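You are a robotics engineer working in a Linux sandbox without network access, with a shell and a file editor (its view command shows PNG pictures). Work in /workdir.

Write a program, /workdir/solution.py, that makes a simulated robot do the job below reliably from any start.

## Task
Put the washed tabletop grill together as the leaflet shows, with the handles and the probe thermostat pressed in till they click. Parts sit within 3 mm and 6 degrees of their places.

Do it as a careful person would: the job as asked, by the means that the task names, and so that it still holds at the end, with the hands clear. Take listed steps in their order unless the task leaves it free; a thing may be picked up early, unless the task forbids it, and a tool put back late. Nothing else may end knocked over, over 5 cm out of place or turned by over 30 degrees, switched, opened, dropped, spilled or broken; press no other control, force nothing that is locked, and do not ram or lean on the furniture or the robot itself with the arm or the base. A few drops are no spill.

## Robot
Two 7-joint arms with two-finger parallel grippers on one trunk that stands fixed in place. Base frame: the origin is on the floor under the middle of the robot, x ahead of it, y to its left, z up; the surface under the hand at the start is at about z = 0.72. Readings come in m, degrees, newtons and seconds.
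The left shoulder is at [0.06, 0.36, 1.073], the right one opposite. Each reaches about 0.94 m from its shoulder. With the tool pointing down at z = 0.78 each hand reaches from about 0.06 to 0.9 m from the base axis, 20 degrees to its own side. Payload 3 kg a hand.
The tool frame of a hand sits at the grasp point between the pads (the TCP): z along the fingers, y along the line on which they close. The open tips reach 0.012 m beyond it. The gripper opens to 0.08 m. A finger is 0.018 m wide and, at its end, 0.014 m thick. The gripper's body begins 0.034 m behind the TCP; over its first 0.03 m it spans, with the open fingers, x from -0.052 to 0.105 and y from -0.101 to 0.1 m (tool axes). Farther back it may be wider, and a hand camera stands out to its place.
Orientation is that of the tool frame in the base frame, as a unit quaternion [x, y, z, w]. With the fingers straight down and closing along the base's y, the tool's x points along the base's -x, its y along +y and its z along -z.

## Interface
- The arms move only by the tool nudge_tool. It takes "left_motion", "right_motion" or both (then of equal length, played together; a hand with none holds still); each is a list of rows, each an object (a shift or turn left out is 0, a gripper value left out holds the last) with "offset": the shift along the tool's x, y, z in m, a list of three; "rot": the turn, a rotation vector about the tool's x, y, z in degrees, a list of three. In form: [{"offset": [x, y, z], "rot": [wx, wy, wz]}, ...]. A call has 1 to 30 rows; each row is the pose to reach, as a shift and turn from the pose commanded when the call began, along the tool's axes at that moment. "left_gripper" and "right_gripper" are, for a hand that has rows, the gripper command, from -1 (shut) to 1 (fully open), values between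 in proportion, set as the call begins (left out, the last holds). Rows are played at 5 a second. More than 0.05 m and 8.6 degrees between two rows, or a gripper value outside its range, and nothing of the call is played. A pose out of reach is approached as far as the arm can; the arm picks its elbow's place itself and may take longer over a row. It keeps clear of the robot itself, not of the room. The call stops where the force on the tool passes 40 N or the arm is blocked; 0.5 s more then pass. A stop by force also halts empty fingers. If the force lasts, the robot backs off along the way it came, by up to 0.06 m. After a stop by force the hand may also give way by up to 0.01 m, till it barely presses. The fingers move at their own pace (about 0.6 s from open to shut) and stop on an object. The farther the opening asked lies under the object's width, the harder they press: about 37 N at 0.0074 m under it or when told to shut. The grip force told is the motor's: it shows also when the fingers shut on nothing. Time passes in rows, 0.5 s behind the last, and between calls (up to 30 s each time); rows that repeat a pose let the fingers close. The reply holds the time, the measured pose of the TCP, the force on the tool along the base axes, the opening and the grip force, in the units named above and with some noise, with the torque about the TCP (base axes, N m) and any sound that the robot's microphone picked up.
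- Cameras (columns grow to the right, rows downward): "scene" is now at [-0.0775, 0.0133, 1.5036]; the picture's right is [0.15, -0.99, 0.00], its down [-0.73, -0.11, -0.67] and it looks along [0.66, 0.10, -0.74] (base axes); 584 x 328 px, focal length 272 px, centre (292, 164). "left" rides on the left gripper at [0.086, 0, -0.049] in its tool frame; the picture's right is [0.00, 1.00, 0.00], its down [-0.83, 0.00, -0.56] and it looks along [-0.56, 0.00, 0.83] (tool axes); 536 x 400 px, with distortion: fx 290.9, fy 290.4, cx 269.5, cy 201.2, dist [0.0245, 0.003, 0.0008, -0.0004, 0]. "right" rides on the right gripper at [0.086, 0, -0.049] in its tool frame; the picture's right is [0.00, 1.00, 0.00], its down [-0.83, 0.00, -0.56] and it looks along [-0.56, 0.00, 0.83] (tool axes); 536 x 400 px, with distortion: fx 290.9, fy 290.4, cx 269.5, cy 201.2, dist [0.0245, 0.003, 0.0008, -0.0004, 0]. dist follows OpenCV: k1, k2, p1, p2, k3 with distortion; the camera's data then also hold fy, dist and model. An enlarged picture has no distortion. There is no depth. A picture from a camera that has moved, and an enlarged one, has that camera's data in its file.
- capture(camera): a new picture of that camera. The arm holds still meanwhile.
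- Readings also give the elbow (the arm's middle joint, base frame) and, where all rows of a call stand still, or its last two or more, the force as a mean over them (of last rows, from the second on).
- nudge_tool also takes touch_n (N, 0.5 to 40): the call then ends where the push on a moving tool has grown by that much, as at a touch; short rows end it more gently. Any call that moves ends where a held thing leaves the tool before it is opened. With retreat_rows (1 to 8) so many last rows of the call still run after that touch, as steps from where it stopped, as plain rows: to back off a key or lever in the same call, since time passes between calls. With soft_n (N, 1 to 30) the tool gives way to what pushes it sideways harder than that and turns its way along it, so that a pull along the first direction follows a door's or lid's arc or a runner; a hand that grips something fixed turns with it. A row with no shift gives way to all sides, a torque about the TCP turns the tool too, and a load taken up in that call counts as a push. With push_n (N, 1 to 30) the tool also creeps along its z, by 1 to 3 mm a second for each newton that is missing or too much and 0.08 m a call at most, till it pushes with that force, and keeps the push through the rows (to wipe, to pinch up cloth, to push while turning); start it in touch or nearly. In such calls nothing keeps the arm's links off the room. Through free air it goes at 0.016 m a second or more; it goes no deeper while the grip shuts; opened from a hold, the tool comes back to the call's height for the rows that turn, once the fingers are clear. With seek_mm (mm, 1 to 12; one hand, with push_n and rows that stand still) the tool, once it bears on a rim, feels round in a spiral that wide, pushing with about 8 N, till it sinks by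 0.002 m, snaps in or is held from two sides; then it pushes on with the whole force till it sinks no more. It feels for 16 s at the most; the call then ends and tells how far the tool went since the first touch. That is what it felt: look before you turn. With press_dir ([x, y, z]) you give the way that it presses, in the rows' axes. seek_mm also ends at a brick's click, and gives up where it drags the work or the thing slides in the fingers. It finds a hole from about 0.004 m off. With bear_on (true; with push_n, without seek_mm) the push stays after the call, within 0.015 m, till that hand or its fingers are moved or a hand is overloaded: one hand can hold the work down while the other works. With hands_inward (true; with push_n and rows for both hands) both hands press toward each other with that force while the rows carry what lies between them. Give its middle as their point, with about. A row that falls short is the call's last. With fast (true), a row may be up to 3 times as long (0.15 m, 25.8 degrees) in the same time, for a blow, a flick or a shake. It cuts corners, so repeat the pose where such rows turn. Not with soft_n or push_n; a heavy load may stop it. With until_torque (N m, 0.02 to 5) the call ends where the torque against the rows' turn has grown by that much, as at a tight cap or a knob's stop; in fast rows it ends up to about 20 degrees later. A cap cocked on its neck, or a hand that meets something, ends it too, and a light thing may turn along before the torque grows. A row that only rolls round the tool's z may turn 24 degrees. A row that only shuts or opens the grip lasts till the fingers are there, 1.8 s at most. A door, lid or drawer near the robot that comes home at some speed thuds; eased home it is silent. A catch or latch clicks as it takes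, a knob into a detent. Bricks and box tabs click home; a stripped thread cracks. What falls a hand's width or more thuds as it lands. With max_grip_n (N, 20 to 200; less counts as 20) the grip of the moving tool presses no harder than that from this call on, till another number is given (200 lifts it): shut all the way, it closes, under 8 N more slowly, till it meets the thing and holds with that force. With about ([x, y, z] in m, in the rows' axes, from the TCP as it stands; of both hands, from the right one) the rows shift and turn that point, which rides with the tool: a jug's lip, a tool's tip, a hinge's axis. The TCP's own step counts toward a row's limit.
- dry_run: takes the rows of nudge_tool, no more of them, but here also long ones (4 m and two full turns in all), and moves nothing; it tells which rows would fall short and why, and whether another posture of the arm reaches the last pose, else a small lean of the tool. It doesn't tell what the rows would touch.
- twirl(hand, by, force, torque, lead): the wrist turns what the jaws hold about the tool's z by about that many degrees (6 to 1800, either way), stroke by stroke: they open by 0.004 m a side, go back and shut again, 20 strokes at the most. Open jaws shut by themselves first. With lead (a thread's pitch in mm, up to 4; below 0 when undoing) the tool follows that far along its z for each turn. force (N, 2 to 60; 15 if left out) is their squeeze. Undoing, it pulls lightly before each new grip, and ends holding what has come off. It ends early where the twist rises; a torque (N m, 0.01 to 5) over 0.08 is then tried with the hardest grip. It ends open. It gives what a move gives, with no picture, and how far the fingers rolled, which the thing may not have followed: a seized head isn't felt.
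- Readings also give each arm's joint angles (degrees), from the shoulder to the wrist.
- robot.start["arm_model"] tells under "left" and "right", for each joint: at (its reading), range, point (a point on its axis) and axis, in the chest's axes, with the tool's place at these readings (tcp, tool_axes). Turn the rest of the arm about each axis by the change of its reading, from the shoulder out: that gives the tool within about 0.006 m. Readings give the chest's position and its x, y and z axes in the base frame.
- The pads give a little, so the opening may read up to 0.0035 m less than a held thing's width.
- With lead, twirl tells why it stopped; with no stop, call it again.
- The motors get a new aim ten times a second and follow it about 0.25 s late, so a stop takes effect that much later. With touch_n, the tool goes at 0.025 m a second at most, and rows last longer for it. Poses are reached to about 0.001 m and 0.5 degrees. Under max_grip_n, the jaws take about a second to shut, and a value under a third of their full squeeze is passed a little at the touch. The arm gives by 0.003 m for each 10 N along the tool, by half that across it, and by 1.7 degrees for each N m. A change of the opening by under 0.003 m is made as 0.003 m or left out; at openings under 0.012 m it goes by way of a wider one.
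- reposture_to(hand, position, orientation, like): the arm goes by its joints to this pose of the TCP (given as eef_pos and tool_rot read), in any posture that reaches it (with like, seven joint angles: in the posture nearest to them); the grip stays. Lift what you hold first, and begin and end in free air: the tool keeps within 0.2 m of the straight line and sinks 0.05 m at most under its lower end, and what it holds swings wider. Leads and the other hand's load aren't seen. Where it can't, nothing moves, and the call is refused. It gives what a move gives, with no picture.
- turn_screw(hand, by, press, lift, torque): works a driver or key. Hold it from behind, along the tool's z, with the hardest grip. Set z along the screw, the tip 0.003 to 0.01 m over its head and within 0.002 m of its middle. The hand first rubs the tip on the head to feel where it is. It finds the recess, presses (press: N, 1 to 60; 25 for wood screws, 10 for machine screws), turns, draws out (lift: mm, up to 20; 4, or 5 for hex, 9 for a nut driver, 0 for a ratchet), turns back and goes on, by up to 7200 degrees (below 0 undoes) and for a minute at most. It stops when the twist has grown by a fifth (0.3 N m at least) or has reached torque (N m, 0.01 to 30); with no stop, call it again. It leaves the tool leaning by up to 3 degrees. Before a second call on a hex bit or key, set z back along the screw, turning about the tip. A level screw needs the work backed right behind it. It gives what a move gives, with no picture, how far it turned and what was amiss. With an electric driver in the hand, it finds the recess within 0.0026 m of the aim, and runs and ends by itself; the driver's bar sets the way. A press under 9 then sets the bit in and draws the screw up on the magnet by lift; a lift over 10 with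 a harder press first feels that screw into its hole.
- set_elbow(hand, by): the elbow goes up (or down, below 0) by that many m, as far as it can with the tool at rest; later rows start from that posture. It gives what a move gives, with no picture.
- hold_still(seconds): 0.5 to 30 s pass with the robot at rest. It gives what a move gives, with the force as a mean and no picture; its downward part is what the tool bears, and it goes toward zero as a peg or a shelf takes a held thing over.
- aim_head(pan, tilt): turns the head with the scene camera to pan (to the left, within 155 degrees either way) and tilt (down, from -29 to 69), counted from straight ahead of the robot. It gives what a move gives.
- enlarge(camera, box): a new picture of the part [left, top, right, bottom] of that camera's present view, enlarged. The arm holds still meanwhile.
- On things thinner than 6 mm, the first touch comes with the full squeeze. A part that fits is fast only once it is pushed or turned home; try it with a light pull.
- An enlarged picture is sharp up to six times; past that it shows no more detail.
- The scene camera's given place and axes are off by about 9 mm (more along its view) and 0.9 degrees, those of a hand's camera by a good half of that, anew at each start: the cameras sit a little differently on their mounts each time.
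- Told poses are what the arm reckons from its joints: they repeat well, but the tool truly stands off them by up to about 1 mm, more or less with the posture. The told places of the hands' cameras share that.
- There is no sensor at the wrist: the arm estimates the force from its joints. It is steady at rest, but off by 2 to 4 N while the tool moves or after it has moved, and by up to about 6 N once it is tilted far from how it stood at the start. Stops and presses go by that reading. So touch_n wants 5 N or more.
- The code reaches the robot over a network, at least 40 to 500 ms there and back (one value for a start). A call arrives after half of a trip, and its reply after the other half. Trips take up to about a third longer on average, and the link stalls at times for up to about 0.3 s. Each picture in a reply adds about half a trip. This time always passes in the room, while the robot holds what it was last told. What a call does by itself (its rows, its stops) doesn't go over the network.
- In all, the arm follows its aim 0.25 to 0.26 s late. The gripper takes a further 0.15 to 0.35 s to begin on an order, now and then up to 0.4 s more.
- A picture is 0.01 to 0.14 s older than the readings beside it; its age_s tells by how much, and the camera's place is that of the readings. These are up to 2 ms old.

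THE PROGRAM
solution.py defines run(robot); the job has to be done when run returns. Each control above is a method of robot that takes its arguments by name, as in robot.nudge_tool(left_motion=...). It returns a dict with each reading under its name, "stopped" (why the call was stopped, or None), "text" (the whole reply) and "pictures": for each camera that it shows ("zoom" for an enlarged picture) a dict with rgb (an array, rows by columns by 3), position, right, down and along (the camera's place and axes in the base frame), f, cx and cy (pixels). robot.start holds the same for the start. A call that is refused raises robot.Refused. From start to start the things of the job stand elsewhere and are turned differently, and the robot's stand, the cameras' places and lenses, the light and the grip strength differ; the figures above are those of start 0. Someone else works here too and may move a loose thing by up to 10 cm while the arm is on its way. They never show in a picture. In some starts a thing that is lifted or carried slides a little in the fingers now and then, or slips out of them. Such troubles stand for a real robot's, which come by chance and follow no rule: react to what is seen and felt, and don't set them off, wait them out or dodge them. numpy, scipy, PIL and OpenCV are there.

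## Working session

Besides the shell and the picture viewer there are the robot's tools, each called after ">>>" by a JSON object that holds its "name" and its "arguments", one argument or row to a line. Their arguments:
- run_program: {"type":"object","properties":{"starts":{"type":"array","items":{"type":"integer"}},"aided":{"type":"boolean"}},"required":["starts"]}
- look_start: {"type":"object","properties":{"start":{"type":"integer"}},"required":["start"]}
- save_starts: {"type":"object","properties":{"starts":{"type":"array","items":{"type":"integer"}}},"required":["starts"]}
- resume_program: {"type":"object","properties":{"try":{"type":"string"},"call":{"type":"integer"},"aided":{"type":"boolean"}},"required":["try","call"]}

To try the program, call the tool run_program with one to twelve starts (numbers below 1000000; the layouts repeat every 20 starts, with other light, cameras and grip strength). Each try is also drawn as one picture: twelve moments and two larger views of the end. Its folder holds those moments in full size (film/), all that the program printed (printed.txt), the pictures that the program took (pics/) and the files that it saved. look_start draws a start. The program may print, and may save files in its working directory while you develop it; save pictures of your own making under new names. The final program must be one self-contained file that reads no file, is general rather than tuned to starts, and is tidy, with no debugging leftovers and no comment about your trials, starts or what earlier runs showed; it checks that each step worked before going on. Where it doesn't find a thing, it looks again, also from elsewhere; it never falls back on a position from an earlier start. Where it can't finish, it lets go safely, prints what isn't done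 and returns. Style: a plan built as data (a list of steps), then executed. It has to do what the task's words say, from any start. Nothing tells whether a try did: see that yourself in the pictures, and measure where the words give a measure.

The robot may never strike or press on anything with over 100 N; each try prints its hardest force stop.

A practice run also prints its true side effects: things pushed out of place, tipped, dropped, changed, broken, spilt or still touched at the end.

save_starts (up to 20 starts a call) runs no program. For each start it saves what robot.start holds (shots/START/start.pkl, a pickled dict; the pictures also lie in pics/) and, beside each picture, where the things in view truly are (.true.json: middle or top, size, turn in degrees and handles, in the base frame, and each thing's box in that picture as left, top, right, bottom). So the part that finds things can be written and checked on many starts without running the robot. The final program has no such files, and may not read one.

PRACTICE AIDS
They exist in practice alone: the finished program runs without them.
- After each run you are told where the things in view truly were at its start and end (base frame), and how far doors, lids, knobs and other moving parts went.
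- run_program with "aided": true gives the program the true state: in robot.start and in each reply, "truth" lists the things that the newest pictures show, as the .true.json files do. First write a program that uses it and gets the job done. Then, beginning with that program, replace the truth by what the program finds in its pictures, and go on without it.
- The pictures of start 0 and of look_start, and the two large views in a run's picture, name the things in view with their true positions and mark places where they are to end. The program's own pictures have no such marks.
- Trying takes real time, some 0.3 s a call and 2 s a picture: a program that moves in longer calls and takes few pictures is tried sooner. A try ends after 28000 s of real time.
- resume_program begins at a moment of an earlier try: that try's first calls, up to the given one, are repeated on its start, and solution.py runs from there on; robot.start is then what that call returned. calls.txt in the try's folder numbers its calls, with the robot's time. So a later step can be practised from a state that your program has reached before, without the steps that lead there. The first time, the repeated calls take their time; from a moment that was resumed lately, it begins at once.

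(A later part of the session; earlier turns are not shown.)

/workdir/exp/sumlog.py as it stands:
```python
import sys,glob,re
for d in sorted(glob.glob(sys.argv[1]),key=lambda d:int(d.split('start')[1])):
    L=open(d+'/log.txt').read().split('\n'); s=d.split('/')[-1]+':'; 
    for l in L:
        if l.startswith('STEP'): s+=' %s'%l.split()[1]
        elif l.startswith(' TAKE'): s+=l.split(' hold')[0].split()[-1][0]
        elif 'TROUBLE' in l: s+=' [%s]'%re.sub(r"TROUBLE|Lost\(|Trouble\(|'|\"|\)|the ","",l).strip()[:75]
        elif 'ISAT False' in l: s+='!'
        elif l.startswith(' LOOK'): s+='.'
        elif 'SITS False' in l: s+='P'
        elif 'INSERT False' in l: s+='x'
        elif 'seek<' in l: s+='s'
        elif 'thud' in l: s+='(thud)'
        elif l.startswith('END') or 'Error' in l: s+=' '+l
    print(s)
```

>>> {"name": "run_program", "arguments": {
  "starts": [135,141,142,143,144,145,146,147,148,149,150,151]
}}

```text
start 135: the program ran to its end; ended at 1031 s after 547 calls; force stops 0; side effects: none; picture: runs/028_start135/film.png
truly, at the start (base frame, m): grill housing middle [0.665, 0.265, 0.751], turned -90.0 degrees; cooking plate middle [0.611, 0.642, 0.739], turned -95.0 degrees; heat reflector middle [0.789, 0.628, 0.735], turned -95.0 degrees; insulator middle [0.627, 0.051, 0.739], turned 140.0 degrees; insulator middle [0.636, -0.037, 0.739], turned 98.0 degrees; insulator middle [0.67, -0.039, 0.739], turned -100.0 degrees; insulator middle [0.657, -0.079, 0.739], turned -86.0 degrees; heating element middle [0.84, -0.138, 0.734], turned 94.0 degrees; grease chute middle [0.66, -0.128, 0.739], turned -86.0 degrees; grease cup middle [0.561, -0.082, 0.739], turned -86.0 degrees; bun warmer middle [0.653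, -0.243, 0.733], turned -151.0 degrees; long splash guard middle [0.853, 0.307, 0.759], turned -88.0 degrees; sloped splash guard middle [0.828, 0.306, 0.759], turned -88.0 degrees; sloped splash guard middle [0.803, 0.306, 0.759], turned -88.0 degrees; carrying handle middle [0.705, 0.022, 0.751], turned 4.0 degrees; carrying handle middle [0.713, -0.088, 0.751], turned 4.0 degrees
truly, at the end (base frame, m): grill housing middle [0.665, 0.265, 0.751], turned -90.0 degrees; cooking plate middle [0.665, 0.266, 0.79], turned -90.0 degrees; heat reflector middle [0.665, 0.266, 0.767], turned -90.0 degrees; insulator middle [0.61, 0.171, 0.773], turned -51.0 degrees; insulator middle [0.719, 0.17, 0.773], turned 59.0 degrees; insulator middle [0.72, 0.36, 0.773], turned -149.0 degrees; insulator middle [0.61, 0.36, 0.773], turned 105.0 degrees; heating element middle [0.665, 0.265, 0.771], turned -90.0 degrees; grease chute middle [0.577, 0.265, 0.771], turned -90.0 degrees; grease cup middle [0.592, 0.265, 0.743], turned -90.0 degrees; bun warmer middle [0.709, 0.265, 0.826], turned -90.0 degrees; long splash guard middle [0.756, 0.266, 0.799], turned -90.0 degrees; sloped splash guard middle [0.67, 0.393, 0.799], turned 0.0 degrees; sloped splash guard middle [0.671, 0.137, 0.799], turned 0.0 degrees; carrying handle middle [0.665, 0.418, 0.782], turned 90.0 degrees; carrying handle middle [0.665, 0.112, 0.782], turned 90.0 degrees

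start 141: the program ran to its end; ended at 919 s after 496 calls; force stops 0; side effects: none; picture: runs/028_start141/film.png
truly, at the start (base frame, m): grill housing middle [0.615, 0.165, 0.751], turned -90.0 degrees; cooking plate middle [0.528, 0.498, 0.739], turned -85.0 degrees; heat reflector middle [0.706, 0.515, 0.735], turned -85.0 degrees; insulator middle [0.634, -0.043, 0.739], turned 171.0 degrees; insulator middle [0.614, -0.094, 0.739], turned -85.0 degrees; insulator middle [0.628, -0.151, 0.739], turned -52.0 degrees; insulator middle [0.621, -0.179, 0.739], turned -85.0 degrees; heating element middle [0.753, -0.125, 0.737], turned -85.0 degrees; grease chute middle [0.625, -0.228, 0.739], turned -85.0 degrees; grease cup middle [0.547, -0.171, 0.739], turned -172.0 degrees; bun warmer middle [0.645, -0.281, 0.736], turned 5.0 degrees; long splash guard middle [0.792, 0.138, 0.759], turned -91.0 degrees; sloped splash guard middle [0.767, 0.138, 0.759], turned -91.0 degrees; sloped splash guard middle [0.742, 0.139, 0.759], turned -91.0 degrees; carrying handle middle [0.668, -0.078, 0.751], turned 5.0 degrees; carrying handle middle [0.677, -0.188, 0.751], turned 5.0 degrees
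truly, at the end (base frame, m): grill housing middle [0.615, 0.165, 0.751], turned -90.0 degrees; cooking plate middle [0.616, 0.165, 0.79], turned -90.0 degrees; heat reflector middle [0.616, 0.166, 0.767], turned -90.0 degrees; insulator middle [0.669, 0.26, 0.773], turned -5.0 degrees; insulator middle [0.56, 0.26, 0.773], turned -8.0 degrees; insulator middle [0.67, 0.07, 0.773], turned 109.0 degrees; insulator middle [0.56, 0.07, 0.773], turned 121.0 degrees; heating element middle [0.616, 0.164, 0.771], turned -90.0 degrees; grease chute middle [0.525, 0.165, 0.771], turned -90.0 degrees; grease cup middle [0.542, 0.165, 0.743], turned -90.0 degrees; bun warmer middle [0.658, 0.165, 0.826], turned -90.0 degrees; long splash guard middle [0.706, 0.166, 0.799], turned -90.0 degrees; sloped splash guard middle [0.62, 0.292, 0.799], turned 0.0 degrees; sloped splash guard middle [0.62, 0.037, 0.799], turned 0.0 degrees; carrying handle middle [0.615, 0.318, 0.782], turned 90.0 degrees; carrying handle middle [0.615, 0.012, 0.782], turned -90.0 degrees

start 142: the program ran to its end; ended at 1165 s after 668 calls; force stops 0; side effects: none; picture: runs/028_start142/film.png
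truly, at the start (base frame, m): grill housing middle [0.665, 0.265, 0.751], turned -90.0 degrees; cooking plate middle [0.589, 0.616, 0.739], turned -84.0 degrees; heat reflector middle [0.767, 0.634, 0.735], turned -84.0 degrees; insulator middle [0.65, 0.05, 0.739], turned -90.0 degrees; insulator middle [0.65, 0.007, 0.739], turned -90.0 degrees; insulator middle [0.594, 0.088, 0.728], turned 3.0 degrees; insulator middle [0.65, -0.079, 0.739], turned -90.0 degrees; heating element middle [0.813, -0.054, 0.737], turned 74.0 degrees; grease chute middle [0.65, -0.128, 0.739], turned -90.0 degrees; grease cup middle [0.554, -0.075, 0.739], turned -90.0 degrees; bun warmer middle [0.68, -0.228, 0.733], turned 173.0 degrees; long splash guard middle [0.855, 0.24, 0.759], turned -96.0 degrees; sloped splash guard middle [0.83, 0.243, 0.759], turned -96.0 degrees; sloped splash guard middle [0.805, 0.245, 0.759], turned -96.0 degrees; carrying handle middle [0.705, 0.018, 0.751], turned 0.0 degrees; carrying handle middle [0.705, -0.092, 0.751], turned 0.0 degrees
truly, at the end (base frame, m): grill housing middle [0.665, 0.265, 0.751], turned -90.0 degrees; cooking plate middle [0.664, 0.265, 0.79], turned -90.0 degrees; heat reflector middle [0.664, 0.265, 0.767], turned -90.0 degrees; insulator middle [0.72, 0.17, 0.773], turned 161.0 degrees; insulator middle [0.72, 0.36, 0.773], turned 86.0 degrees; insulator middle [0.611, 0.17, 0.773], turned -143.0 degrees; heating element middle [0.665, 0.264, 0.771], turned -90.0 degrees; grease chute middle [0.575, 0.265, 0.771], turned -90.0 degrees; grease cup middle [0.592, 0.266, 0.743], turned -90.0 degrees; bun warmer middle [0.707, 0.263, 0.826], turned 90.0 degrees; long splash guard middle [0.756, 0.264, 0.799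], turned -90.0 degrees; sloped splash guard middle [0.67, 0.392, 0.799], turned 0.0 degrees; sloped splash guard middle [0.671, 0.136, 0.799], turned 0.0 degrees; carrying handle middle [0.665, 0.418, 0.782], turned 90.0 degrees; carrying handle middle [0.665, 0.112, 0.782], turned -90.0 degrees; probe thermostat middle [0.548, 0.177, 0.748], turned -90.0 degrees

start 143: the program ran to its end; ended at 1108 s after 500 calls; force stops 0; side effects: none; picture: runs/028_start143/film.png
truly, at the start (base frame, m): grill housing middle [0.615, 0.115, 0.751], turned -90.0 degrees; cooking plate middle [0.519, 0.454, 0.739], turned -84.0 degrees; heat reflector middle [0.705, 0.498, 0.735], turned 84.0 degrees; insulator middle [0.695, -0.191, 0.739], turned -42.0 degrees; insulator middle [0.553, -0.222, 0.739], turned -91.0 degrees; insulator middle [0.614, -0.104, 0.739], turned 158.0 degrees; insulator middle [0.6, -0.229, 0.739], turned -90.0 degrees; heating element middle [0.791, -0.18, 0.734], turned -95.0 degrees; grease chute middle [0.6, -0.278, 0.739], turned -90.0 degrees; grease cup middle [0.481, -0.236, 0.739], turned -5.0 degrees; bun warmer middle [0.587, -0.401, 0.733], turned -19.0 degrees; long splash guard middle [0.807, 0.081, 0.759], turned -94.0 degrees; sloped splash guard middle [0.782, 0.083, 0.759], turned -94.0 degrees; sloped splash guard middle [0.757, 0.084, 0.759], turned -94.0 degrees; carrying handle middle [0.655, -0.132, 0.751], turned 0.0 degrees; carrying handle middle [0.655, -0.242, 0.751], turned 0.0 degrees
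truly, at the end (base frame, m): grill housing middle [0.615, 0.115, 0.751], turned -90.0 degrees; cooking plate middle [0.615, 0.115, 0.79], turned -90.0 degrees; heat reflector middle [0.615, 0.115, 0.767], turned -90.0 degrees; insulator middle [0.561, 0.02, 0.773], turned 157.0 degrees; insulator middle [0.56, 0.21, 0.773], turned -125.0 degrees; insulator middle [0.67, 0.21, 0.773], turned -139.0 degrees; insulator middle [0.67, 0.02, 0.773], turned -123.0 degrees; heating element middle [0.616, 0.114, 0.771], turned -90.0 degrees; grease chute middle [0.526, 0.115, 0.771], turned -89.0 degrees; grease cup middle [0.542, 0.115, 0.743], turned -90.0 degrees; bun warmer middle [0.658, 0.115, 0.826], turned -90.0 degrees; long splash guard middle [0.706, 0.115, 0.799], turned -90.0 degrees; sloped splash guard middle [0.62, 0.243, 0.799], turned 0.0 degrees; sloped splash guard middle [0.62, -0.013, 0.799], turned 0.0 degrees; carrying handle middle [0.615, 0.268, 0.782], turned -90.0 degrees; carrying handle middle [0.615, -0.038, 0.782], turned 90.0 degrees

start 144: the program ran to its end; ended at 1287 s after 599 calls; force stops 0; side effects: none; picture: runs/028_start144/film.png
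truly, at the start (base frame, m): grill housing middle [0.565, 0.115, 0.751], turned -90.0 degrees; cooking plate middle [0.495, 0.505, 0.739], turned -108.0 degrees; heat reflector middle [0.665, 0.449, 0.735], turned -108.0 degrees; insulator middle [0.545, -0.111, 0.739], turned -87.0 degrees; insulator middle [0.643, -0.066, 0.728], turned -10.0 degrees; insulator middle [0.55, -0.197, 0.739], turned -87.0 degrees; insulator middle [0.552, -0.24, 0.739], turned -87.0 degrees; heating element middle [0.685, -0.189, 0.737], turned -87.0 degrees; grease chute middle [0.555, -0.289, 0.739], turned -87.0 degrees; grease cup middle [0.433, -0.249, 0.739], turned 15.0 degrees; bun warmer middle [0.573, -0.342, 0.736], turned 3.0 degrees; long splash guard middle [0.766, 0.077, 0.759], turned -91.0 degrees; sloped splash guard middle [0.741, 0.078, 0.759], turned -91.0 degrees; sloped splash guard middle [0.716, 0.078, 0.759], turned -91.0 degrees; carrying handle middle [0.602, -0.14, 0.751], turned 3.0 degrees; carrying handle middle [0.608, -0.25, 0.751], turned 3.0 degrees
truly, at the end (base frame, m): grill housing middle [0.565, 0.115, 0.751], turned -90.0 degrees; cooking plate middle [0.565, 0.117, 0.79], turned -90.0 degrees; heat reflector middle [0.565, 0.116, 0.767], turned -90.0 degrees; insulator middle [0.51, 0.21, 0.773], turned -52.0 degrees; insulator middle [0.511, 0.02, 0.773], turned -98.0 degrees; insulator middle [0.619, 0.211, 0.773], turned 157.0 degrees; heating element middle [0.565, 0.114, 0.771], turned -90.0 degrees; grease chute middle [0.476, 0.116, 0.771], turned -92.0 degrees; grease cup middle [0.492, 0.114, 0.743], turned -90.0 degrees; bun warmer middle [0.608, 0.115, 0.826], turned 90.0 degrees; long splash guard middle [0.656, 0.115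, 0.799], turned -90.0 degrees; sloped splash guard middle [0.57, 0.243, 0.799], turned 0.0 degrees; sloped splash guard middle [0.57, -0.012, 0.799], turned 0.0 degrees; carrying handle middle [0.565, 0.268, 0.782], turned -90.0 degrees; carrying handle middle [0.565, -0.038, 0.782], turned -90.0 degrees; probe thermostat middle [0.448, 0.027, 0.748], turned -90.0 degrees

start 145: the program ran to its end; ended at 1709 s after 800 calls; force stops 0; side effects: none; picture: runs/028_start145/film.png
truly, at the start (base frame, m): grill housing middle [0.515, 0.065, 0.751], turned -90.0 degrees; cooking plate middle [0.435, 0.406, 0.739], turned -86.0 degrees; heat reflector middle [0.649, 0.468, 0.735], turned -86.0 degrees; insulator middle [0.483, -0.137, 0.739], turned 88.0 degrees; insulator middle [0.512, -0.194, 0.739], turned -172.0 degrees; insulator middle [0.5, -0.236, 0.739], turned -90.0 degrees; insulator middle [0.5, -0.279, 0.739], turned -90.0 degrees; heating element middle [0.68, -0.376, 0.734], turned 92.0 degrees; grease chute middle [0.513, -0.323, 0.739], turned 85.0 degrees; grease cup middle [0.406, -0.282, 0.739], turned -130.0 degrees; bun warmer middle [0.47, -0.439, 0.733], turned 18.0 degrees; long splash guard middle [0.698, 0.068, 0.759], turned -89.0 degrees; sloped splash guard middle [0.673, 0.067, 0.759], turned -89.0 degrees; sloped splash guard middle [0.648, 0.066, 0.759], turned -89.0 degrees; carrying handle middle [0.555, -0.182, 0.751], turned 0.0 degrees; carrying handle middle [0.555, -0.292, 0.751], turned 0.0 degrees
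truly, at the end (base frame, m): grill housing middle [0.515, 0.065, 0.751], turned -90.0 degrees; cooking plate middle [0.516, 0.066, 0.79], turned -90.0 degrees; heat reflector middle [0.516, 0.065, 0.767], turned -90.0 degrees; grease chute middle [0.425, 0.065, 0.771], turned 90.0 degrees; grease cup middle [0.406, -0.282, 0.739], turned -130.0 degrees; bun warmer middle [0.557, 0.066, 0.833], turned 90.0 degrees; long splash guard middle [0.606, 0.065, 0.799], turned -90.0 degrees; sloped splash guard middle [0.52, 0.191, 0.808], turned 0.0 degrees; sloped splash guard middle [0.521, -0.061, 0.799], turned 0.0 degrees; carrying handle middle [0.515, 0.218, 0.782], turned 90.0 degrees; carrying handle middle [0.515, -0.088, 0.782], turned -90.0 degrees; probe thermostat middle [0.407, -0.17, 0.743], turned -90.0 degrees; plate drying board middle [0.518, 0.412, 0.723], turned -86.0 degrees; fittings drying board middle [0.515, -0.27, 0.729], turned -90.0 degrees
Stopped, since the bun warmer does not sit in its place. Not done: bun warmer, probe thermostat, grease cup.

start 146: the program ran to its end; ended at 1144 s after 629 calls; force stops 0; side effects: none; picture: runs/028_start146/film.png
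truly, at the start (base frame, m): grill housing middle [0.565, 0.215, 0.751], turned -90.0 degrees; cooking plate middle [0.458, 0.583, 0.739], turned -93.0 degrees; heat reflector middle [0.636, 0.575, 0.735], turned -93.0 degrees; insulator middle [0.55, 0.0, 0.739], turned -90.0 degrees; insulator middle [0.55, -0.043, 0.739], turned -90.0 degrees; insulator middle [0.476, 0.043, 0.728], turned -176.0 degrees; insulator middle [0.55, -0.129, 0.739], turned -90.0 degrees; heating element middle [0.686, -0.085, 0.737], turned -90.0 degrees; grease chute middle [0.55, -0.178, 0.739], turned -90.0 degrees; grease cup middle [0.433, -0.124, 0.739], turned 115.0 degrees; bun warmer middle [0.574, -0.316, 0.73], turned -5.0 degrees; long splash guard middle [0.765, 0.229, 0.759], turned -91.0 degrees; sloped splash guard middle [0.74, 0.229, 0.759], turned -91.0 degrees; sloped splash guard middle [0.715, 0.23, 0.759], turned -91.0 degrees; carrying handle middle [0.605, -0.032, 0.751], turned 0.0 degrees; carrying handle middle [0.605, -0.142, 0.751], turned 0.0 degrees
truly, at the end (base frame, m): grill housing middle [0.565, 0.215, 0.751], turned -90.0 degrees; cooking plate middle [0.566, 0.215, 0.79], turned -90.0 degrees; heat reflector middle [0.566, 0.215, 0.767], turned -90.0 degrees; insulator middle [0.511, 0.31, 0.773], turned -175.0 degrees; insulator middle [0.62, 0.12, 0.773], turned -131.0 degrees; insulator middle [0.511, 0.12, 0.773], turned 51.0 degrees; heating element middle [0.565, 0.214, 0.771], turned -89.0 degrees; grease chute middle [0.477, 0.214, 0.771], turned 90.0 degrees; grease cup middle [0.492, 0.214, 0.743], turned -90.0 degrees; bun warmer middle [0.607, 0.216, 0.826], turned -90.0 degrees; long splash guard middle [0.656, 0.216,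 0.799], turned -90.0 degrees; sloped splash guard middle [0.57, 0.343, 0.799], turned 0.0 degrees; sloped splash guard middle [0.57, 0.087, 0.799], turned 0.0 degrees; carrying handle middle [0.565, 0.062, 0.782], turned -90.0 degrees; carrying handle middle [0.565, 0.368, 0.782], turned 90.0 degrees; probe thermostat middle [0.448, 0.127, 0.748], turned -90.0 degrees

start 147: the program ran to its end; ended at 1137 s after 569 calls; force stops 0; side effects: none; picture: runs/028_start147/film.png
truly, at the start (base frame, m): grill housing middle [0.565, 0.165, 0.751], turned -90.0 degrees; cooking plate middle [0.493, 0.541, 0.739], turned -92.0 degrees; heat reflector middle [0.66, 0.564, 0.735], turned -93.0 degrees; insulator middle [0.569, -0.038, 0.739], turned 21.0 degrees; insulator middle [0.538, -0.18, 0.739], turned 22.0 degrees; insulator middle [0.55, -0.136, 0.739], turned -90.0 degrees; insulator middle [0.533, -0.041, 0.739], turned 37.0 degrees; heating element middle [0.686, -0.136, 0.737], turned -90.0 degrees; grease chute middle [0.432, 0.006, 0.733], turned 68.0 degrees; grease cup middle [0.454, -0.175, 0.739], turned -90.0 degrees; bun warmer middle [0.565, -0.282, 0.736], turned 0.0 degrees; long splash guard middle [0.764, 0.161, 0.759], turned -93.0 degrees; sloped splash guard middle [0.739, 0.163, 0.759], turned -93.0 degrees; sloped splash guard middle [0.714, 0.164, 0.759], turned -93.0 degrees; carrying handle middle [0.605, -0.082, 0.751], turned 0.0 degrees; carrying handle middle [0.605, -0.192, 0.751], turned 0.0 degrees
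truly, at the end (base frame, m): grill housing middle [0.565, 0.165, 0.751], turned -90.0 degrees; cooking plate middle [0.566, 0.165, 0.79], turned -90.0 degrees; heat reflector middle [0.566, 0.165, 0.767], turned -90.0 degrees; insulator middle [0.511, 0.26, 0.773], turned 54.0 degrees; insulator middle [0.511, 0.069, 0.773], turned -109.0 degrees; heating element middle [0.566, 0.164, 0.771], turned -90.0 degrees; grease chute middle [0.476, 0.165, 0.771], turned 90.0 degrees; grease cup middle [0.492, 0.163, 0.743], turned -90.0 degrees; bun warmer middle [0.609, 0.165, 0.826], turned -90.0 degrees; long splash guard middle [0.656, 0.166, 0.799], turned -90.0 degrees; sloped splash guard middle [0.571, 0.294, 0.799], turned 0.0 degrees; sloped splash guard middle [0.572, 0.038, 0.799], turned 0.0 degrees; carrying handle middle [0.565, 0.318, 0.782], turned -90.0 degrees; carrying handle middle [0.566, 0.012, 0.782], turned -90.0 degrees; probe thermostat middle [0.449, 0.076, 0.748], turned -90.0 degrees; plate drying board middle [0.576, 0.538, 0.723], turned -92.0 degrees

start 148: the program ran to its end; ended at 1256 s after 592 calls; force stops 0; side effects: none; picture: runs/028_start148/film.png
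truly, at the start (base frame, m): grill housing middle [0.565, 0.265, 0.751], turned -90.0 degrees; cooking plate middle [0.488, 0.607, 0.739], turned -86.0 degrees; heat reflector middle [0.701, 0.61, 0.735], turned 93.0 degrees; insulator middle [0.504, 0.089, 0.728], turned 178.0 degrees; insulator middle [0.535, 0.012, 0.739], turned 86.0 degrees; insulator middle [0.55, -0.036, 0.739], turned -90.0 degrees; insulator middle [0.55, -0.079, 0.739], turned -90.0 degrees; heating element middle [0.694, -0.046, 0.737], turned 103.0 degrees; grease chute middle [0.55, -0.128, 0.739], turned -90.0 degrees; grease cup middle [0.454, -0.075, 0.739], turned -90.0 degrees; bun warmer middle [0.565, -0.182, 0.736], turned 0.0 degrees; long splash guard middle [0.755, 0.305, 0.759], turned -84.0 degrees; sloped splash guard middle [0.73, 0.302, 0.759], turned -84.0 degrees; sloped splash guard middle [0.705, 0.3, 0.759], turned -84.0 degrees; carrying handle middle [0.605, 0.018, 0.751], turned 0.0 degrees; carrying handle middle [0.605, -0.092, 0.751], turned 0.0 degrees
truly, at the end (base frame, m): grill housing middle [0.565, 0.265, 0.751], turned -90.0 degrees; cooking plate middle [0.566, 0.265, 0.79], turned -90.0 degrees; heat reflector middle [0.565, 0.265, 0.767], turned -90.0 degrees; insulator middle [0.51, 0.17, 0.773], turned 38.0 degrees; heating element middle [0.567, 0.264, 0.771], turned -90.0 degrees; grease chute middle [0.475, 0.265, 0.771], turned -90.0 degrees; grease cup middle [0.492, 0.265, 0.743], turned -90.0 degrees; bun warmer middle [0.609, 0.266, 0.826], turned 90.0 degrees; long splash guard middle [0.656, 0.266, 0.799], turned -90.0 degrees; sloped splash guard middle [0.57, 0.392, 0.799], turned 0.0 degrees; sloped splash guard middle [0.57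, 0.137, 0.799], turned 0.0 degrees; carrying handle middle [0.565, 0.418, 0.782], turned 90.0 degrees; carrying handle middle [0.565, 0.112, 0.782], turned -90.0 degrees; probe thermostat middle [0.448, 0.177, 0.748], turned -90.0 degrees; plate drying board middle [0.571, 0.613, 0.723], turned -86.0 degrees

start 149: the program ran to its end; ended at 1081 s after 503 calls; force stops 0; side effects: none; picture: runs/028_start149/film.png
truly, at the start (base frame, m): grill housing middle [0.565, 0.215, 0.751], turned -90.0 degrees; cooking plate middle [0.481, 0.562, 0.739], turned -98.0 degrees; heat reflector middle [0.659, 0.538, 0.735], turned -98.0 degrees; insulator middle [0.55, 0.0, 0.739], turned -90.0 degrees; insulator middle [0.55, -0.043, 0.739], turned -90.0 degrees; insulator middle [0.531, -0.092, 0.739], turned 52.0 degrees; insulator middle [0.55, -0.129, 0.739], turned -90.0 degrees; heating element middle [0.686, -0.086, 0.737], turned -90.0 degrees; grease chute middle [0.55, -0.178, 0.739], turned -90.0 degrees; grease cup middle [0.454, -0.125, 0.739], turned -90.0 degrees; bun warmer middle [0.565, -0.232, 0.736], turned 0.0 degrees; long splash guard middle [0.758, 0.18, 0.759], turned -97.0 degrees; sloped splash guard middle [0.733, 0.183, 0.759], turned -97.0 degrees; sloped splash guard middle [0.708, 0.186, 0.759], turned -97.0 degrees; carrying handle middle [0.605, -0.032, 0.751], turned 0.0 degrees; carrying handle middle [0.605, -0.142, 0.751], turned 0.0 degrees
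truly, at the end (base frame, m): grill housing middle [0.567, 0.214, 0.751], turned -89.0 degrees; cooking plate middle [0.566, 0.214, 0.79], turned -89.0 degrees; heat reflector middle [0.567, 0.214, 0.767], turned -89.0 degrees; insulator middle [0.51, 0.308, 0.773], turned -10.0 degrees; insulator middle [0.513, 0.119, 0.773], turned 126.0 degrees; heating element middle [0.566, 0.213, 0.771], turned -89.0 degrees; grease chute middle [0.477, 0.212, 0.771], turned -89.0 degrees; grease cup middle [0.494, 0.211, 0.743], turned -89.0 degrees; bun warmer middle [0.61, 0.215, 0.826], turned -89.0 degrees; long splash guard middle [0.657, 0.215, 0.799], turned -89.0 degrees; sloped splash guard middle [0.57, 0.342, 0.799], turned 1.0 degrees; sloped splash guard middle [0.573, 0.087, 0.799], turned 1.0 degrees; carrying handle middle [0.565, 0.367, 0.782], turned 91.0 degrees; carrying handle middle [0.569, 0.061, 0.782], turned -89.0 degrees; probe thermostat middle [0.451, 0.124, 0.748], turned -89.0 degrees; plate drying board middle [0.564, 0.551, 0.723], turned -98.0 degrees

start 150: the program ran to its end; ended at 1015 s after 529 calls; force stops 0; side effects: none; picture: runs/028_start150/film.png
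truly, at the start (base frame, m): grill housing middle [0.665, 0.165, 0.751], turned -90.0 degrees; cooking plate middle [0.595, 0.54, 0.739], turned -90.0 degrees; heat reflector middle [0.774, 0.539, 0.735], turned -90.0 degrees; insulator middle [0.65, -0.05, 0.739], turned -90.0 degrees; insulator middle [0.65, -0.093, 0.739], turned -90.0 degrees; insulator middle [0.665, -0.136, 0.739], turned -14.0 degrees; insulator middle [0.65, -0.179, 0.739], turned -90.0 degrees; heating element middle [0.832, -0.197, 0.734], turned -175.0 degrees; grease chute middle [0.65, -0.228, 0.739], turned -90.0 degrees; grease cup middle [0.533, -0.177, 0.739], turned 132.0 degrees; bun warmer middle [0.698, -0.337, 0.733], turned 156.0 degrees; long splash guard middle [0.861, 0.119, 0.759], turned -90.0 degrees; sloped splash guard middle [0.836, 0.119, 0.759], turned -90.0 degrees; sloped splash guard middle [0.811, 0.119, 0.759], turned -90.0 degrees; carrying handle middle [0.705, -0.082, 0.751], turned 0.0 degrees; carrying handle middle [0.705, -0.192, 0.751], turned 0.0 degrees
truly, at the end (base frame, m): grill housing middle [0.665, 0.165, 0.751], turned -90.0 degrees; cooking plate middle [0.665, 0.165, 0.79], turned -91.0 degrees; heat reflector middle [0.666, 0.165, 0.767], turned -90.0 degrees; insulator middle [0.72, 0.07, 0.773], turned -147.0 degrees; insulator middle [0.72, 0.26, 0.773], turned -64.0 degrees; insulator middle [0.611, 0.26, 0.773], turned 169.0 degrees; insulator middle [0.61, 0.07, 0.773], turned -116.0 degrees; heating element middle [0.666, 0.165, 0.771], turned -90.0 degrees; grease chute middle [0.576, 0.166, 0.771], turned -90.0 degrees; grease cup middle [0.592, 0.166, 0.743], turned -90.0 degrees; bun warmer middle [0.708, 0.166, 0.826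], turned -90.0 degrees; long splash guard middle [0.756, 0.164, 0.799], turned -90.0 degrees; sloped splash guard middle [0.672, 0.292, 0.799], turned 0.0 degrees; sloped splash guard middle [0.671, 0.037, 0.799], turned 0.0 degrees; carrying handle middle [0.665, 0.318, 0.782], turned -90.0 degrees; carrying handle middle [0.665, 0.012, 0.782], turned -90.0 degrees

start 151: the program ran to its end; ended at 960 s after 528 calls; force stops 0; side effects: none; picture: runs/028_start151/film.png
truly, at the start (base frame, m): grill housing middle [0.665, 0.115, 0.751], turned -90.0 degrees; cooking plate middle [0.593, 0.535, 0.739], turned -111.0 degrees; heat reflector middle [0.786, 0.436, 0.735], turned -95.0 degrees; insulator middle [0.697, -0.113, 0.739], turned 45.0 degrees; insulator middle [0.746, -0.074, 0.733], turned 20.0 degrees; insulator middle [0.679, -0.195, 0.739], turned -89.0 degrees; insulator middle [0.68, -0.238, 0.739], turned -89.0 degrees; heating element middle [0.815, -0.193, 0.737], turned -89.0 degrees; grease chute middle [0.68, -0.287, 0.739], turned -89.0 degrees; grease cup middle [0.584, -0.235, 0.739], turned -89.0 degrees; bun warmer middle [0.696, -0.341, 0.736], turned 1.0 degrees; long splash guard middle [0.861, 0.061, 0.759], turned -96.0 degrees; sloped splash guard middle [0.836, 0.064, 0.759], turned -96.0 degrees; sloped splash guard middle [0.811, 0.066, 0.759], turned -96.0 degrees; carrying handle middle [0.734, -0.14, 0.751], turned 1.0 degrees; carrying handle middle [0.735, -0.25, 0.751], turned 1.0 degrees
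truly, at the end (base frame, m): grill housing middle [0.665, 0.115, 0.751], turned -90.0 degrees; cooking plate middle [0.665, 0.115, 0.79], turned -90.0 degrees; heat reflector middle [0.664, 0.114, 0.767], turned -90.0 degrees; insulator middle [0.72, 0.21, 0.773], turned 57.0 degrees; insulator middle [0.61, 0.02, 0.773], turned 127.0 degrees; heating element middle [0.666, 0.114, 0.771], turned -90.0 degrees; grease chute middle [0.576, 0.116, 0.771], turned -90.0 degrees; grease cup middle [0.592, 0.115, 0.743], turned -90.0 degrees; bun warmer middle [0.708, 0.116, 0.826], turned -90.0 degrees; long splash guard middle [0.755, 0.114, 0.799], turned -90.0 degrees; sloped splash guard middle [0.671, 0.242, 0.799], turned 0.0 degrees; sloped splash guard middle [0.671, -0.013, 0.799], turned 0.0 degrees; carrying handle middle [0.665, 0.268, 0.782], turned -90.0 degrees; carrying handle middle [0.665, -0.038, 0.782], turned 90.0 degrees; probe thermostat middle [0.548, 0.027, 0.748], turned -90.0 degrees; plate drying board middle [0.69, 0.445, 0.723], turned -95.0 degrees
```

```bash
cd /workdir && python3 exp/sumlog.py 'runs/028_*' | cut -c1-220; cat exp/sl2.sh; exp/sl2.sh 028_start145 10 120 200
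```

```text
028_start135: 0l 1l 2l 3l 4l 5l 6rl 7l 8l 9r 10l 11l 12l.. 13rl 14r 15r.... END t 1031 real 1685 calls 547
028_start141: 0r 1l 2l 3r 4l 5r 6r 7l 8l 9r 10l 11l 12l.. 13r 14r 15r.... END t 919 real 1470 calls 496
028_start142: 0l 1l 2l 3l 4l 5rrl 6rl 7l 8l 9r 10l 11l 12l.. 13l!!l! 14r 15r [grease cup slipped out of fingers call 566]r....P 13l.... END t 1165 real 1924 calls 668
028_start143: 0r 1l 2l 3r 4r 5r 6r 7l 8l 9r 10l 11l 12l.. 13r 14l 15r.... END t 1107 real 1674 calls 500
028_start144: 0r 1l 2l 3r 4r 5llr 6r 7l 8l [carrying handle slipped out of fingers call 287]l 9r 10l 11l 12l [long splash guard slipped out of fingers call 423]l.. 13r 14l [probe thermostat is not where it was call 500]l
028_start145: 0r 1l 2l 3l 4l 5r 6r 7l 8rs 9r 10r 11r 12l.. 13r!!r!!r!!l!!l!!l!!r!!r!!r!!r!!l!!l!!r!!r!! END t 1708 real 2553 calls 800
028_start146: 0r [grease chute slipped out of fingers call 55]rr 1l 2l 3r 4l 5rrr 6r 7l 8l 9r 10l 11l 12l.. 13r 14r [probe thermostat is not where it was call 532]r 15r.... END t 1144 real 1832 calls 629
028_start147: 0r [grease chute is not where it was call 44]l 1l 2l 3r 4l 5r 6r 7l 8l 9r 10l 11l 12l.. 13r!!l 14r 15lr..P.... END t 1137 real 1883 calls 569
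028_start148: 0r 1l 2l 3l 4l 5 [(choose insulator cannot be brought to its place by either hand call 155]lrrr 6l [right hand could not go on (stopped in row 17 (right hand: arm was blocked;]l 7l [cooking plate slipped ou
028_start149: 0r 1l 2l 3r 4l 5r 6r 7l 8l 9r 10l 11l 12l.. 13r 14r! 15r.... END t 1080 real 1619 calls 503
028_start150: 0r 1l 2l 3l 4l 5r 6r 7l 8l 9r 10l 11l 12l.. 13r 14r 15r [grease cup is not where it was call 443]r...P.... END t 1015 real 1578 calls 529
028_start151: 0r 1l 2l 3r 4r 5r 6r 7l 8rl 9rs 10l 11l 12l.. 13r 14l 15l.... END t 960 real 1515 calls 528
#!/bin/bash
# sl2.sh run_start step [maxlines] [width]: fits and decisions only
awk -v s="$2" '/^STEP/{on=($2==s)} on' runs/$1/log.txt | grep "TAKE\|TROUBLE\|INSERT\|FIT\|RETRACE\|ISAT\|LOOK\|SITS\|TIPPED\|TRUTH0" | grep -v "follow_housing\|close_view" | sed 's/  */ /g; s/\[ /[/g; s/in housing/@/; s/measure_//; s/FIT //; s/ moved//' | cut -c1-${4:-140} | head -${3:-40}
 TAKE sloped splash guard right hold 5 slack -2 at [163.2 2. 4.5 3.9 -3.8 -88.4] to [5. 129. 44. 0. 0. 0.]
 f128_take_guard 0.81/173 [-0.9 -1.5 0.7 -0.2 -0. -0.3] @ [161.6 2.9 5.1 3.8 -3.7 -88.7]
 f129_take_guard 0.87/177 [-2. -2.2 0. -0.6 -0. -0.1] @ [161. 3.9 4.4 3.4 -3.3 -88.5]
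 f132_grip_guard 0.87/241 0.96/114 0.79/127 [1. 0.3 -0.8 -0. -0.7 -0.4] @ [7.8 137.3 98.6 -0.4 -0.7 -20.5]
 f135_grip_guard 0.85/215 0.97/99 0.70/116 [0.1 -0. -0.3 0.1 -0. 0.1] @ [7. 129.9 90.9 0.2 -0.9 -0.4]
 f136_grip_guard 0.85/223 0.98/107 0.70/116 [1.3 0.1 -0.7 0.1 -0.7 -0.1] @ [8.1 130. 90.5 0.2 -1.6 -0.6]
 f139_grip_guard 0.88/215 0.98/99 0.78/116 [0.2 -0.1 -0.3 0. -0. 0.1] @ [3.9 128.4 70. -0.3 0. 0.2]
 INSERT True off [-0. -2.5 6.5] clicked False
 f142_seat_guard 0.63/374 0.64/181 0.61/190 [-1.4 0.2 0.1 1.4 -0.1 -0.4] @ [3.6 129.2 44.1 1.4 -0.1 -0.4]
 f143_seat_guard 0.66/388 0.66/191 0.66/196 [-3.1 0.5 0.3 1.6 0.4 -0.5] @ [1.9 129.5 44.3 1.6 0.4 -0.5]
 ISAT True [-1.4 0.2 0.1 1.4 -0.1 -0.4]
 ISAT True [-1.4 0.2 0.1 1.4 -0.1 -0.4]
```

View /workdir/runs/028_start145/film.png

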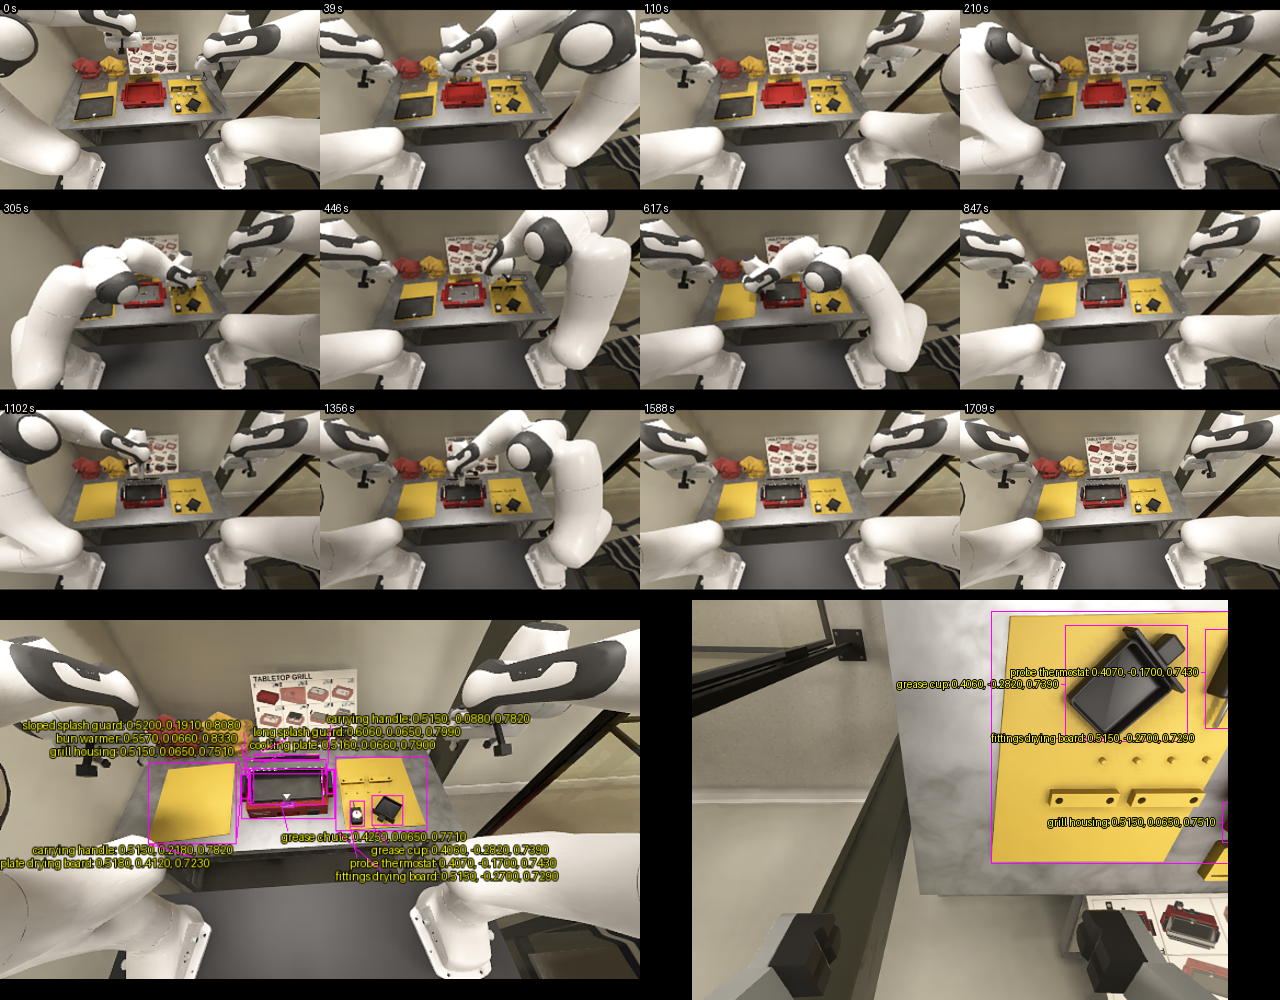

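```bash
cd /workdir && awk '/^STEP/{on=($2==10)} on' runs/028_start145/log.txt | tail -32 | sed 's/  */ /g' | cut -c1-220; echo; for s in 11 12; do exp/sl2.sh 028_start145 $s 40 170 | grep -v "_grip_\|_take_"; done; sed -n 1,75p src/g_bench.py
```

```text
 #296 t690 r set_gap<take<take n4 g0 err [-0.1 -0. -0.2 0. 0. 0. ] F [1. 2. 1.1] gap 1.5 q 
 #297 t693 r go<feel<take n10 {'touch_n': 14} err [ 0.1 0.1 -0. 0. 0. 0. ] F [-0.2 0.9 -1.5] gap 1.5 q [ 38 50 -5 82 4 46 -59] 
 #298 t695 r go<move<travel n4 err [-0.2 0.3 -0. 0. -0. 0. ] F [ 0.6 2.4 -0.9] gap 1.5 q 
 #299 t699 r go<move<travel n14 err [ 0.4 -0. 0.6 -0.4 0. 0. ] F [ 0.5 0.8 -1.5] gap 1.5 q [ 42 46 9 78 -8 57 -107] 
 FIT f130_follow_housing_housing 0.90/627 moved [0. 0. 0. 0. 0. 0.] in housing [0. 0. 0. 0. 0. 0.]
 FIT f131_close_view_housing 0.92/113 moved [-0.2 0.7 -0.1 0. -0. 0. ] in housing [-1.4 0.1 -0.2 0. -0. 0. ]
 FIT f132_measure_grip_guard 0.87/241 0.96/114 0.79/127 moved [ 1. 0.3 -0.8 -0. -0.7 -0.4] in housing [ 7.8 137.3 98.6 -0.4 -0.7 -20.5]
 #302 t702 r go<move<travel n3 err [-0.5 0.1 -0.2 0. 0. 0. ] F [ 0.9 0.4 -2. ] gap 1.5 q 
 #303 t704 r go<move<travel n6 err [-0.1 -0.1 0.1 -0. 0.2 0.1] F [ 1. 2. -1.] gap 1.5 q 
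 #304 t706 r go<move<travel n3 err [ 0.2 -0.3 0. 0.1 0.2 0.1] F [ 0.2 2.3 -1.5] gap 1.5 q 
 FIT f133_follow_housing_housing 0.91/592 moved [-0. -0. 0. 0. 0. 0.] in housing [-0. -0. 0. 0. 0. 0.]
 FIT f134_close_view_housing 0.67/130 moved [-0.3 -0.4 -0.1 -0. -0. 0. ] in housing [-1.7 -0.3 -0.3 0. -0. 0.1]
 FIT f135_measure_grip_guard 0.85/215 0.97/99 0.70/116 moved [ 0.1 -0. -0.3 0.1 -0. 0.1] in housing [ 7. 129.9 90.9 0.2 -0.9 -0.4]
 FIT f136_measure_grip_guard 0.85/223 0.98/107 0.70/116 moved [ 1.3 0.1 -0.7 0.1 -0.7 -0.1] in housing [ 8.1 130. 90.5 0.2 -1.6 -0.6]
 #307 t709 r go<move<line_up n3 err [-0.1 0.6 0.5 0.2 -0.1 -0.2] F [ 0.7 2.4 -1.7] gap 1.5 q 
 #308 t711 r go<move<settle n4 err [ 0.2 -0.9 -0.5 0.2 -0. -0.2] F [-0.8 0.6 -0.5] gap 1.5 q 
 #309 t712 r go<move<settle n3 err [ 0.2 0.3 -0.1 -0.4 -0.1 -0.2] F [-0.3 0.9 -0.4] gap 1.5 q 
 FIT f137_follow_housing_housing 0.90/547 moved [ 0. -0. -0. 0. 0. 0.] in housing [ 0. -0. -0. 0. 0. 0.]
 FIT f138_close_view_housing 0.65/116 moved [-0.2 0.1 -0.1 -0. -0. 0. ] in housing [-1.9 -0.2 -0.4 0. -0. 0.1]
 FIT f139_measure_grip_guard 0.88/215 0.98/99 0.78/116 moved [ 0.2 -0.1 -0.3 0. -0. 0.1] in housing [ 3.9 128.4 70. -0.3 0. 0.2]
 #312 t715 r go<move<settle n3 err [-0.6 0.4 -0.1 0.1 -0. -0.2] F [-0.3 0.7 -0.6] gap 1.5 q 
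 #313 t719 r go<feel<insert n19 {'touch_n': 8} err [ 0.7 -0.5 -11.9 0.2 -0.6 0.3] F [0. 0.9 0.4] gap 1.5 q [ 40 51 12 77 -10 53 -126] stopped in row 15 (right hand): TOUCH 
 #314 t722 r go<insert<insert n7 err [-0.8 0.1 -0.1 0.2 0.5 -0.1] F [ 0.7 3.3 -0.6] gap 1.5 q 
 INSERT True off [-0. -2.5 6.5] clicked False
 #315 t724 r set_gap<let_go<put n4 g10.5 err [ 0. 0.1 0.4 -0.5 -0. 0. ] F [0. 1.7 0.1] gap 10.5 q 
 #316 t726 r go<move<let_go n6 err [-0.1 0.1 -0.1 0. 0. 0. ] F [ 0.3 1.6 -1.1] gap 10.5 q 
 FIT f140_follow_housing_housing 0.87/558 moved [-0. 0. -0. 0. 0. -0.] in housing [-0. 0. -0. 0. 0. -0.]
 FIT f141_close_view_housing 0.57/126 moved [ 0.1 -0.1 -0.2 -0. -0. -0. ] in housing [-1.8 -0.3 -0.6 -0. -0. 0.1]
 FIT f142_measure_seat_guard 0.63/374 0.64/181 0.61/190 moved [-1.4 0.2 0.1 1.4 -0.1 -0.4] in housing [ 3.6 129.2 44.1 1.4 -0.1 -0.4]
 FIT f143_measure_seat_guard 0.66/388 0.66/191 0.66/196 moved [-3.1 0.5 0.3 1.6 0.4 -0.5] in housing [ 1.9 129.5 44.3 1.6 0.4 -0.5]
 ISAT True [-1.4 0.2 0.1 1.4 -0.1 -0.4]
 ISAT True [-1.4 0.2 0.1 1.4 -0.1 -0.4]

 TAKE sloped splash guard right hold 5 slack 0 at [137.4 1.3 4.5 3.3 -3.2 -88.6] to [5. -129. 44. 0. 0. 0.]
 INSERT True off [0.5 2. 1.8] clicked False
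 f158_seat_guard 0.96/395 0.97/183 0.95/212 [-0.9 0.1 0.2 -2. -0.2 0. ] @ [4.1 -128.9 44.2 -2. -0.2 0. ]
 ISAT True [-0.9 0.1 0.2 -2. -0.2 0. ]
 ISAT True [-0.9 0.1 0.2 -2. -0.2 0. ]
 TAKE long splash guard left hold 0 slack 0 at [187.1 2.4 4.7 3.1 -3.1 -88.7] to [89. 0. 44. 0. 0. 90.]
 INSERT True off [1.8 -0.4 1.2] clicked False
 f173_seat_guard 0.97/388 0.99/187 0.94/201 [0.1 0.1 0.1 -2.6 0. 0. ] @ [89.1 -0.1 44.1 -2. 2. -90. ]
 ISAT True [0.1 0.1 0.1 -2.6 0. 0. ]
 ISAT True [0.1 0.1 0.1 -2.6 0. 0. ]
 LOOK sloped splash guard right seat 10 call 376
 f176_seat_guard 0.49/387 0.41/205 0.58/182 [-0.7 -0.1 -0.1 1.6 -0.1 -0.3] @ [4.3 128.9 43.9 1.6 -0.1 -0.3]
 f177_seat_guard 0.54/387 0.43/203 0.66/184 [-2.1 0. 0.4 1.5 0.4 -0.8] @ [2.9 129. 44.4 1.5 0.4 -0.8]
 SITS True
 LOOK sloped splash guard right seat 11 call 380
 f180_seat_guard 0.93/320 0.92/207 0.97/113 [-0. 0.1 0.1 -2. 0. -0. ] @ [5. -128.9 44.1 -2. 0. -0. ]
 SITS True
# ---------------------------------------------------------------------------------------------------------- bench

@dataclass(eq=False)
class Place:
    """Where a part may be put, in the housing's frame."""
    pose: np.ndarray
    clear: tuple = (0, 0, 25)       # the shift by which the part is clear of that place, mm
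    drop: float = 0.0               # how far above it the fingers let go, mm
    guided: float = 3.0             # how far before it the part is already guided, mm
    clicks: bool = False
    within: float = 4.0             # how far from it the part may be seen, mm; less where the part is not held to it
    play: tuple = (1.5, 1.5, 2, 1.5, 1.5, 1)    # how it may lie otherwise there: along and about its axes, mm, degrees
    tries: tuple = (None,) * 3      # for each try, the shift by which the part is aimed off, mm; None is to feel round
    wall: int = 0                   # the side, along its y, of the wall on which the part is to lean
    exact: bool = True              # whether the part has to be measured in the fingers before it goes there

    @property
    def leaning(self):
        """The motion, in the housing's frame, that leans a guard on that wall; upright, it would tip farther."""
        return self.pose @ mm(0, 1.7 * self.wall, 14.5) @ turn(x=-1.3 * self.wall) @ mm(z=-14) @ inv(self.pose)


def slot(pose, wall):
    """The place of a guard."""
    tries = [(0, 0), (0, 0), (0, 1), (0, -1), (1.5, 0), (-1.5, 0), (1.5, 1), (-1.5, -1), (1.5, -1), (-1.5, 1), (0, 2),
             (0, -2), (3, 0), (-3, 0)]
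    return Place(pose, (0, 0, 26), guided=9, within=2.3, play=(1.2, 0.5, 0.5, 3, 0.4, 0.3), tries=tries, wall=wall)


def socket(pose, depth, **rest):
    """The place of a part that goes in from the front."""
    tries = [(0, 0), (0, 1.2), (0, -1.2), (0, 0, 1.2), (0, 0, -1.2), None, None]
    return Place(pose, (-depth, 0, 0), play=(2, 1.2, 0.6, 0.5, 0.5, 1), tries=tries, **rest)


@dataclass(eq=False)
class Part:
    kind: Kind
    pose: np.ndarray
    place: Place = None             # where it was last put
    seated: bool = False
    sought: int = 0                 # how often it has been looked for in vain

    @property
    def body(self):
        return self.kind.shape, self.pose

    @property
    def middle(self):
        return apply(self.pose, self.kind.shape.middle)


def upright_at(shape, pose):
    """The base's axes at a shape's middle, in the shape's own frame."""
    return inv(pose) @ shift(*apply(pose, shape.middle))


def along_ray(shape, pose, view):
    """Axes at a shape's middle, in the shape's own frame, whose z is the line of sight."""
    frame = shift(*apply(pose, shape.middle))
    ray = unit(frame[:3, 3] - view.pose[:3, 3])
    across = unit(np.cross(ray, X))
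    frame[:3, :3] = np.c_[across, np.cross(ray, across), ray]
    return inv(pose) @ frame


def has_tone(kind, pose, views, others):
    """Whether a place in the views is about as bright, and as grey, as the kind."""
    colours = []
    for view in views:
        points = apply(pose, kind.shape.filling)
        points = points[view.shows(points, others=others)]
        if len(points):
            colours += list(view.colours(points) / view.usual)
    if not colours:
```

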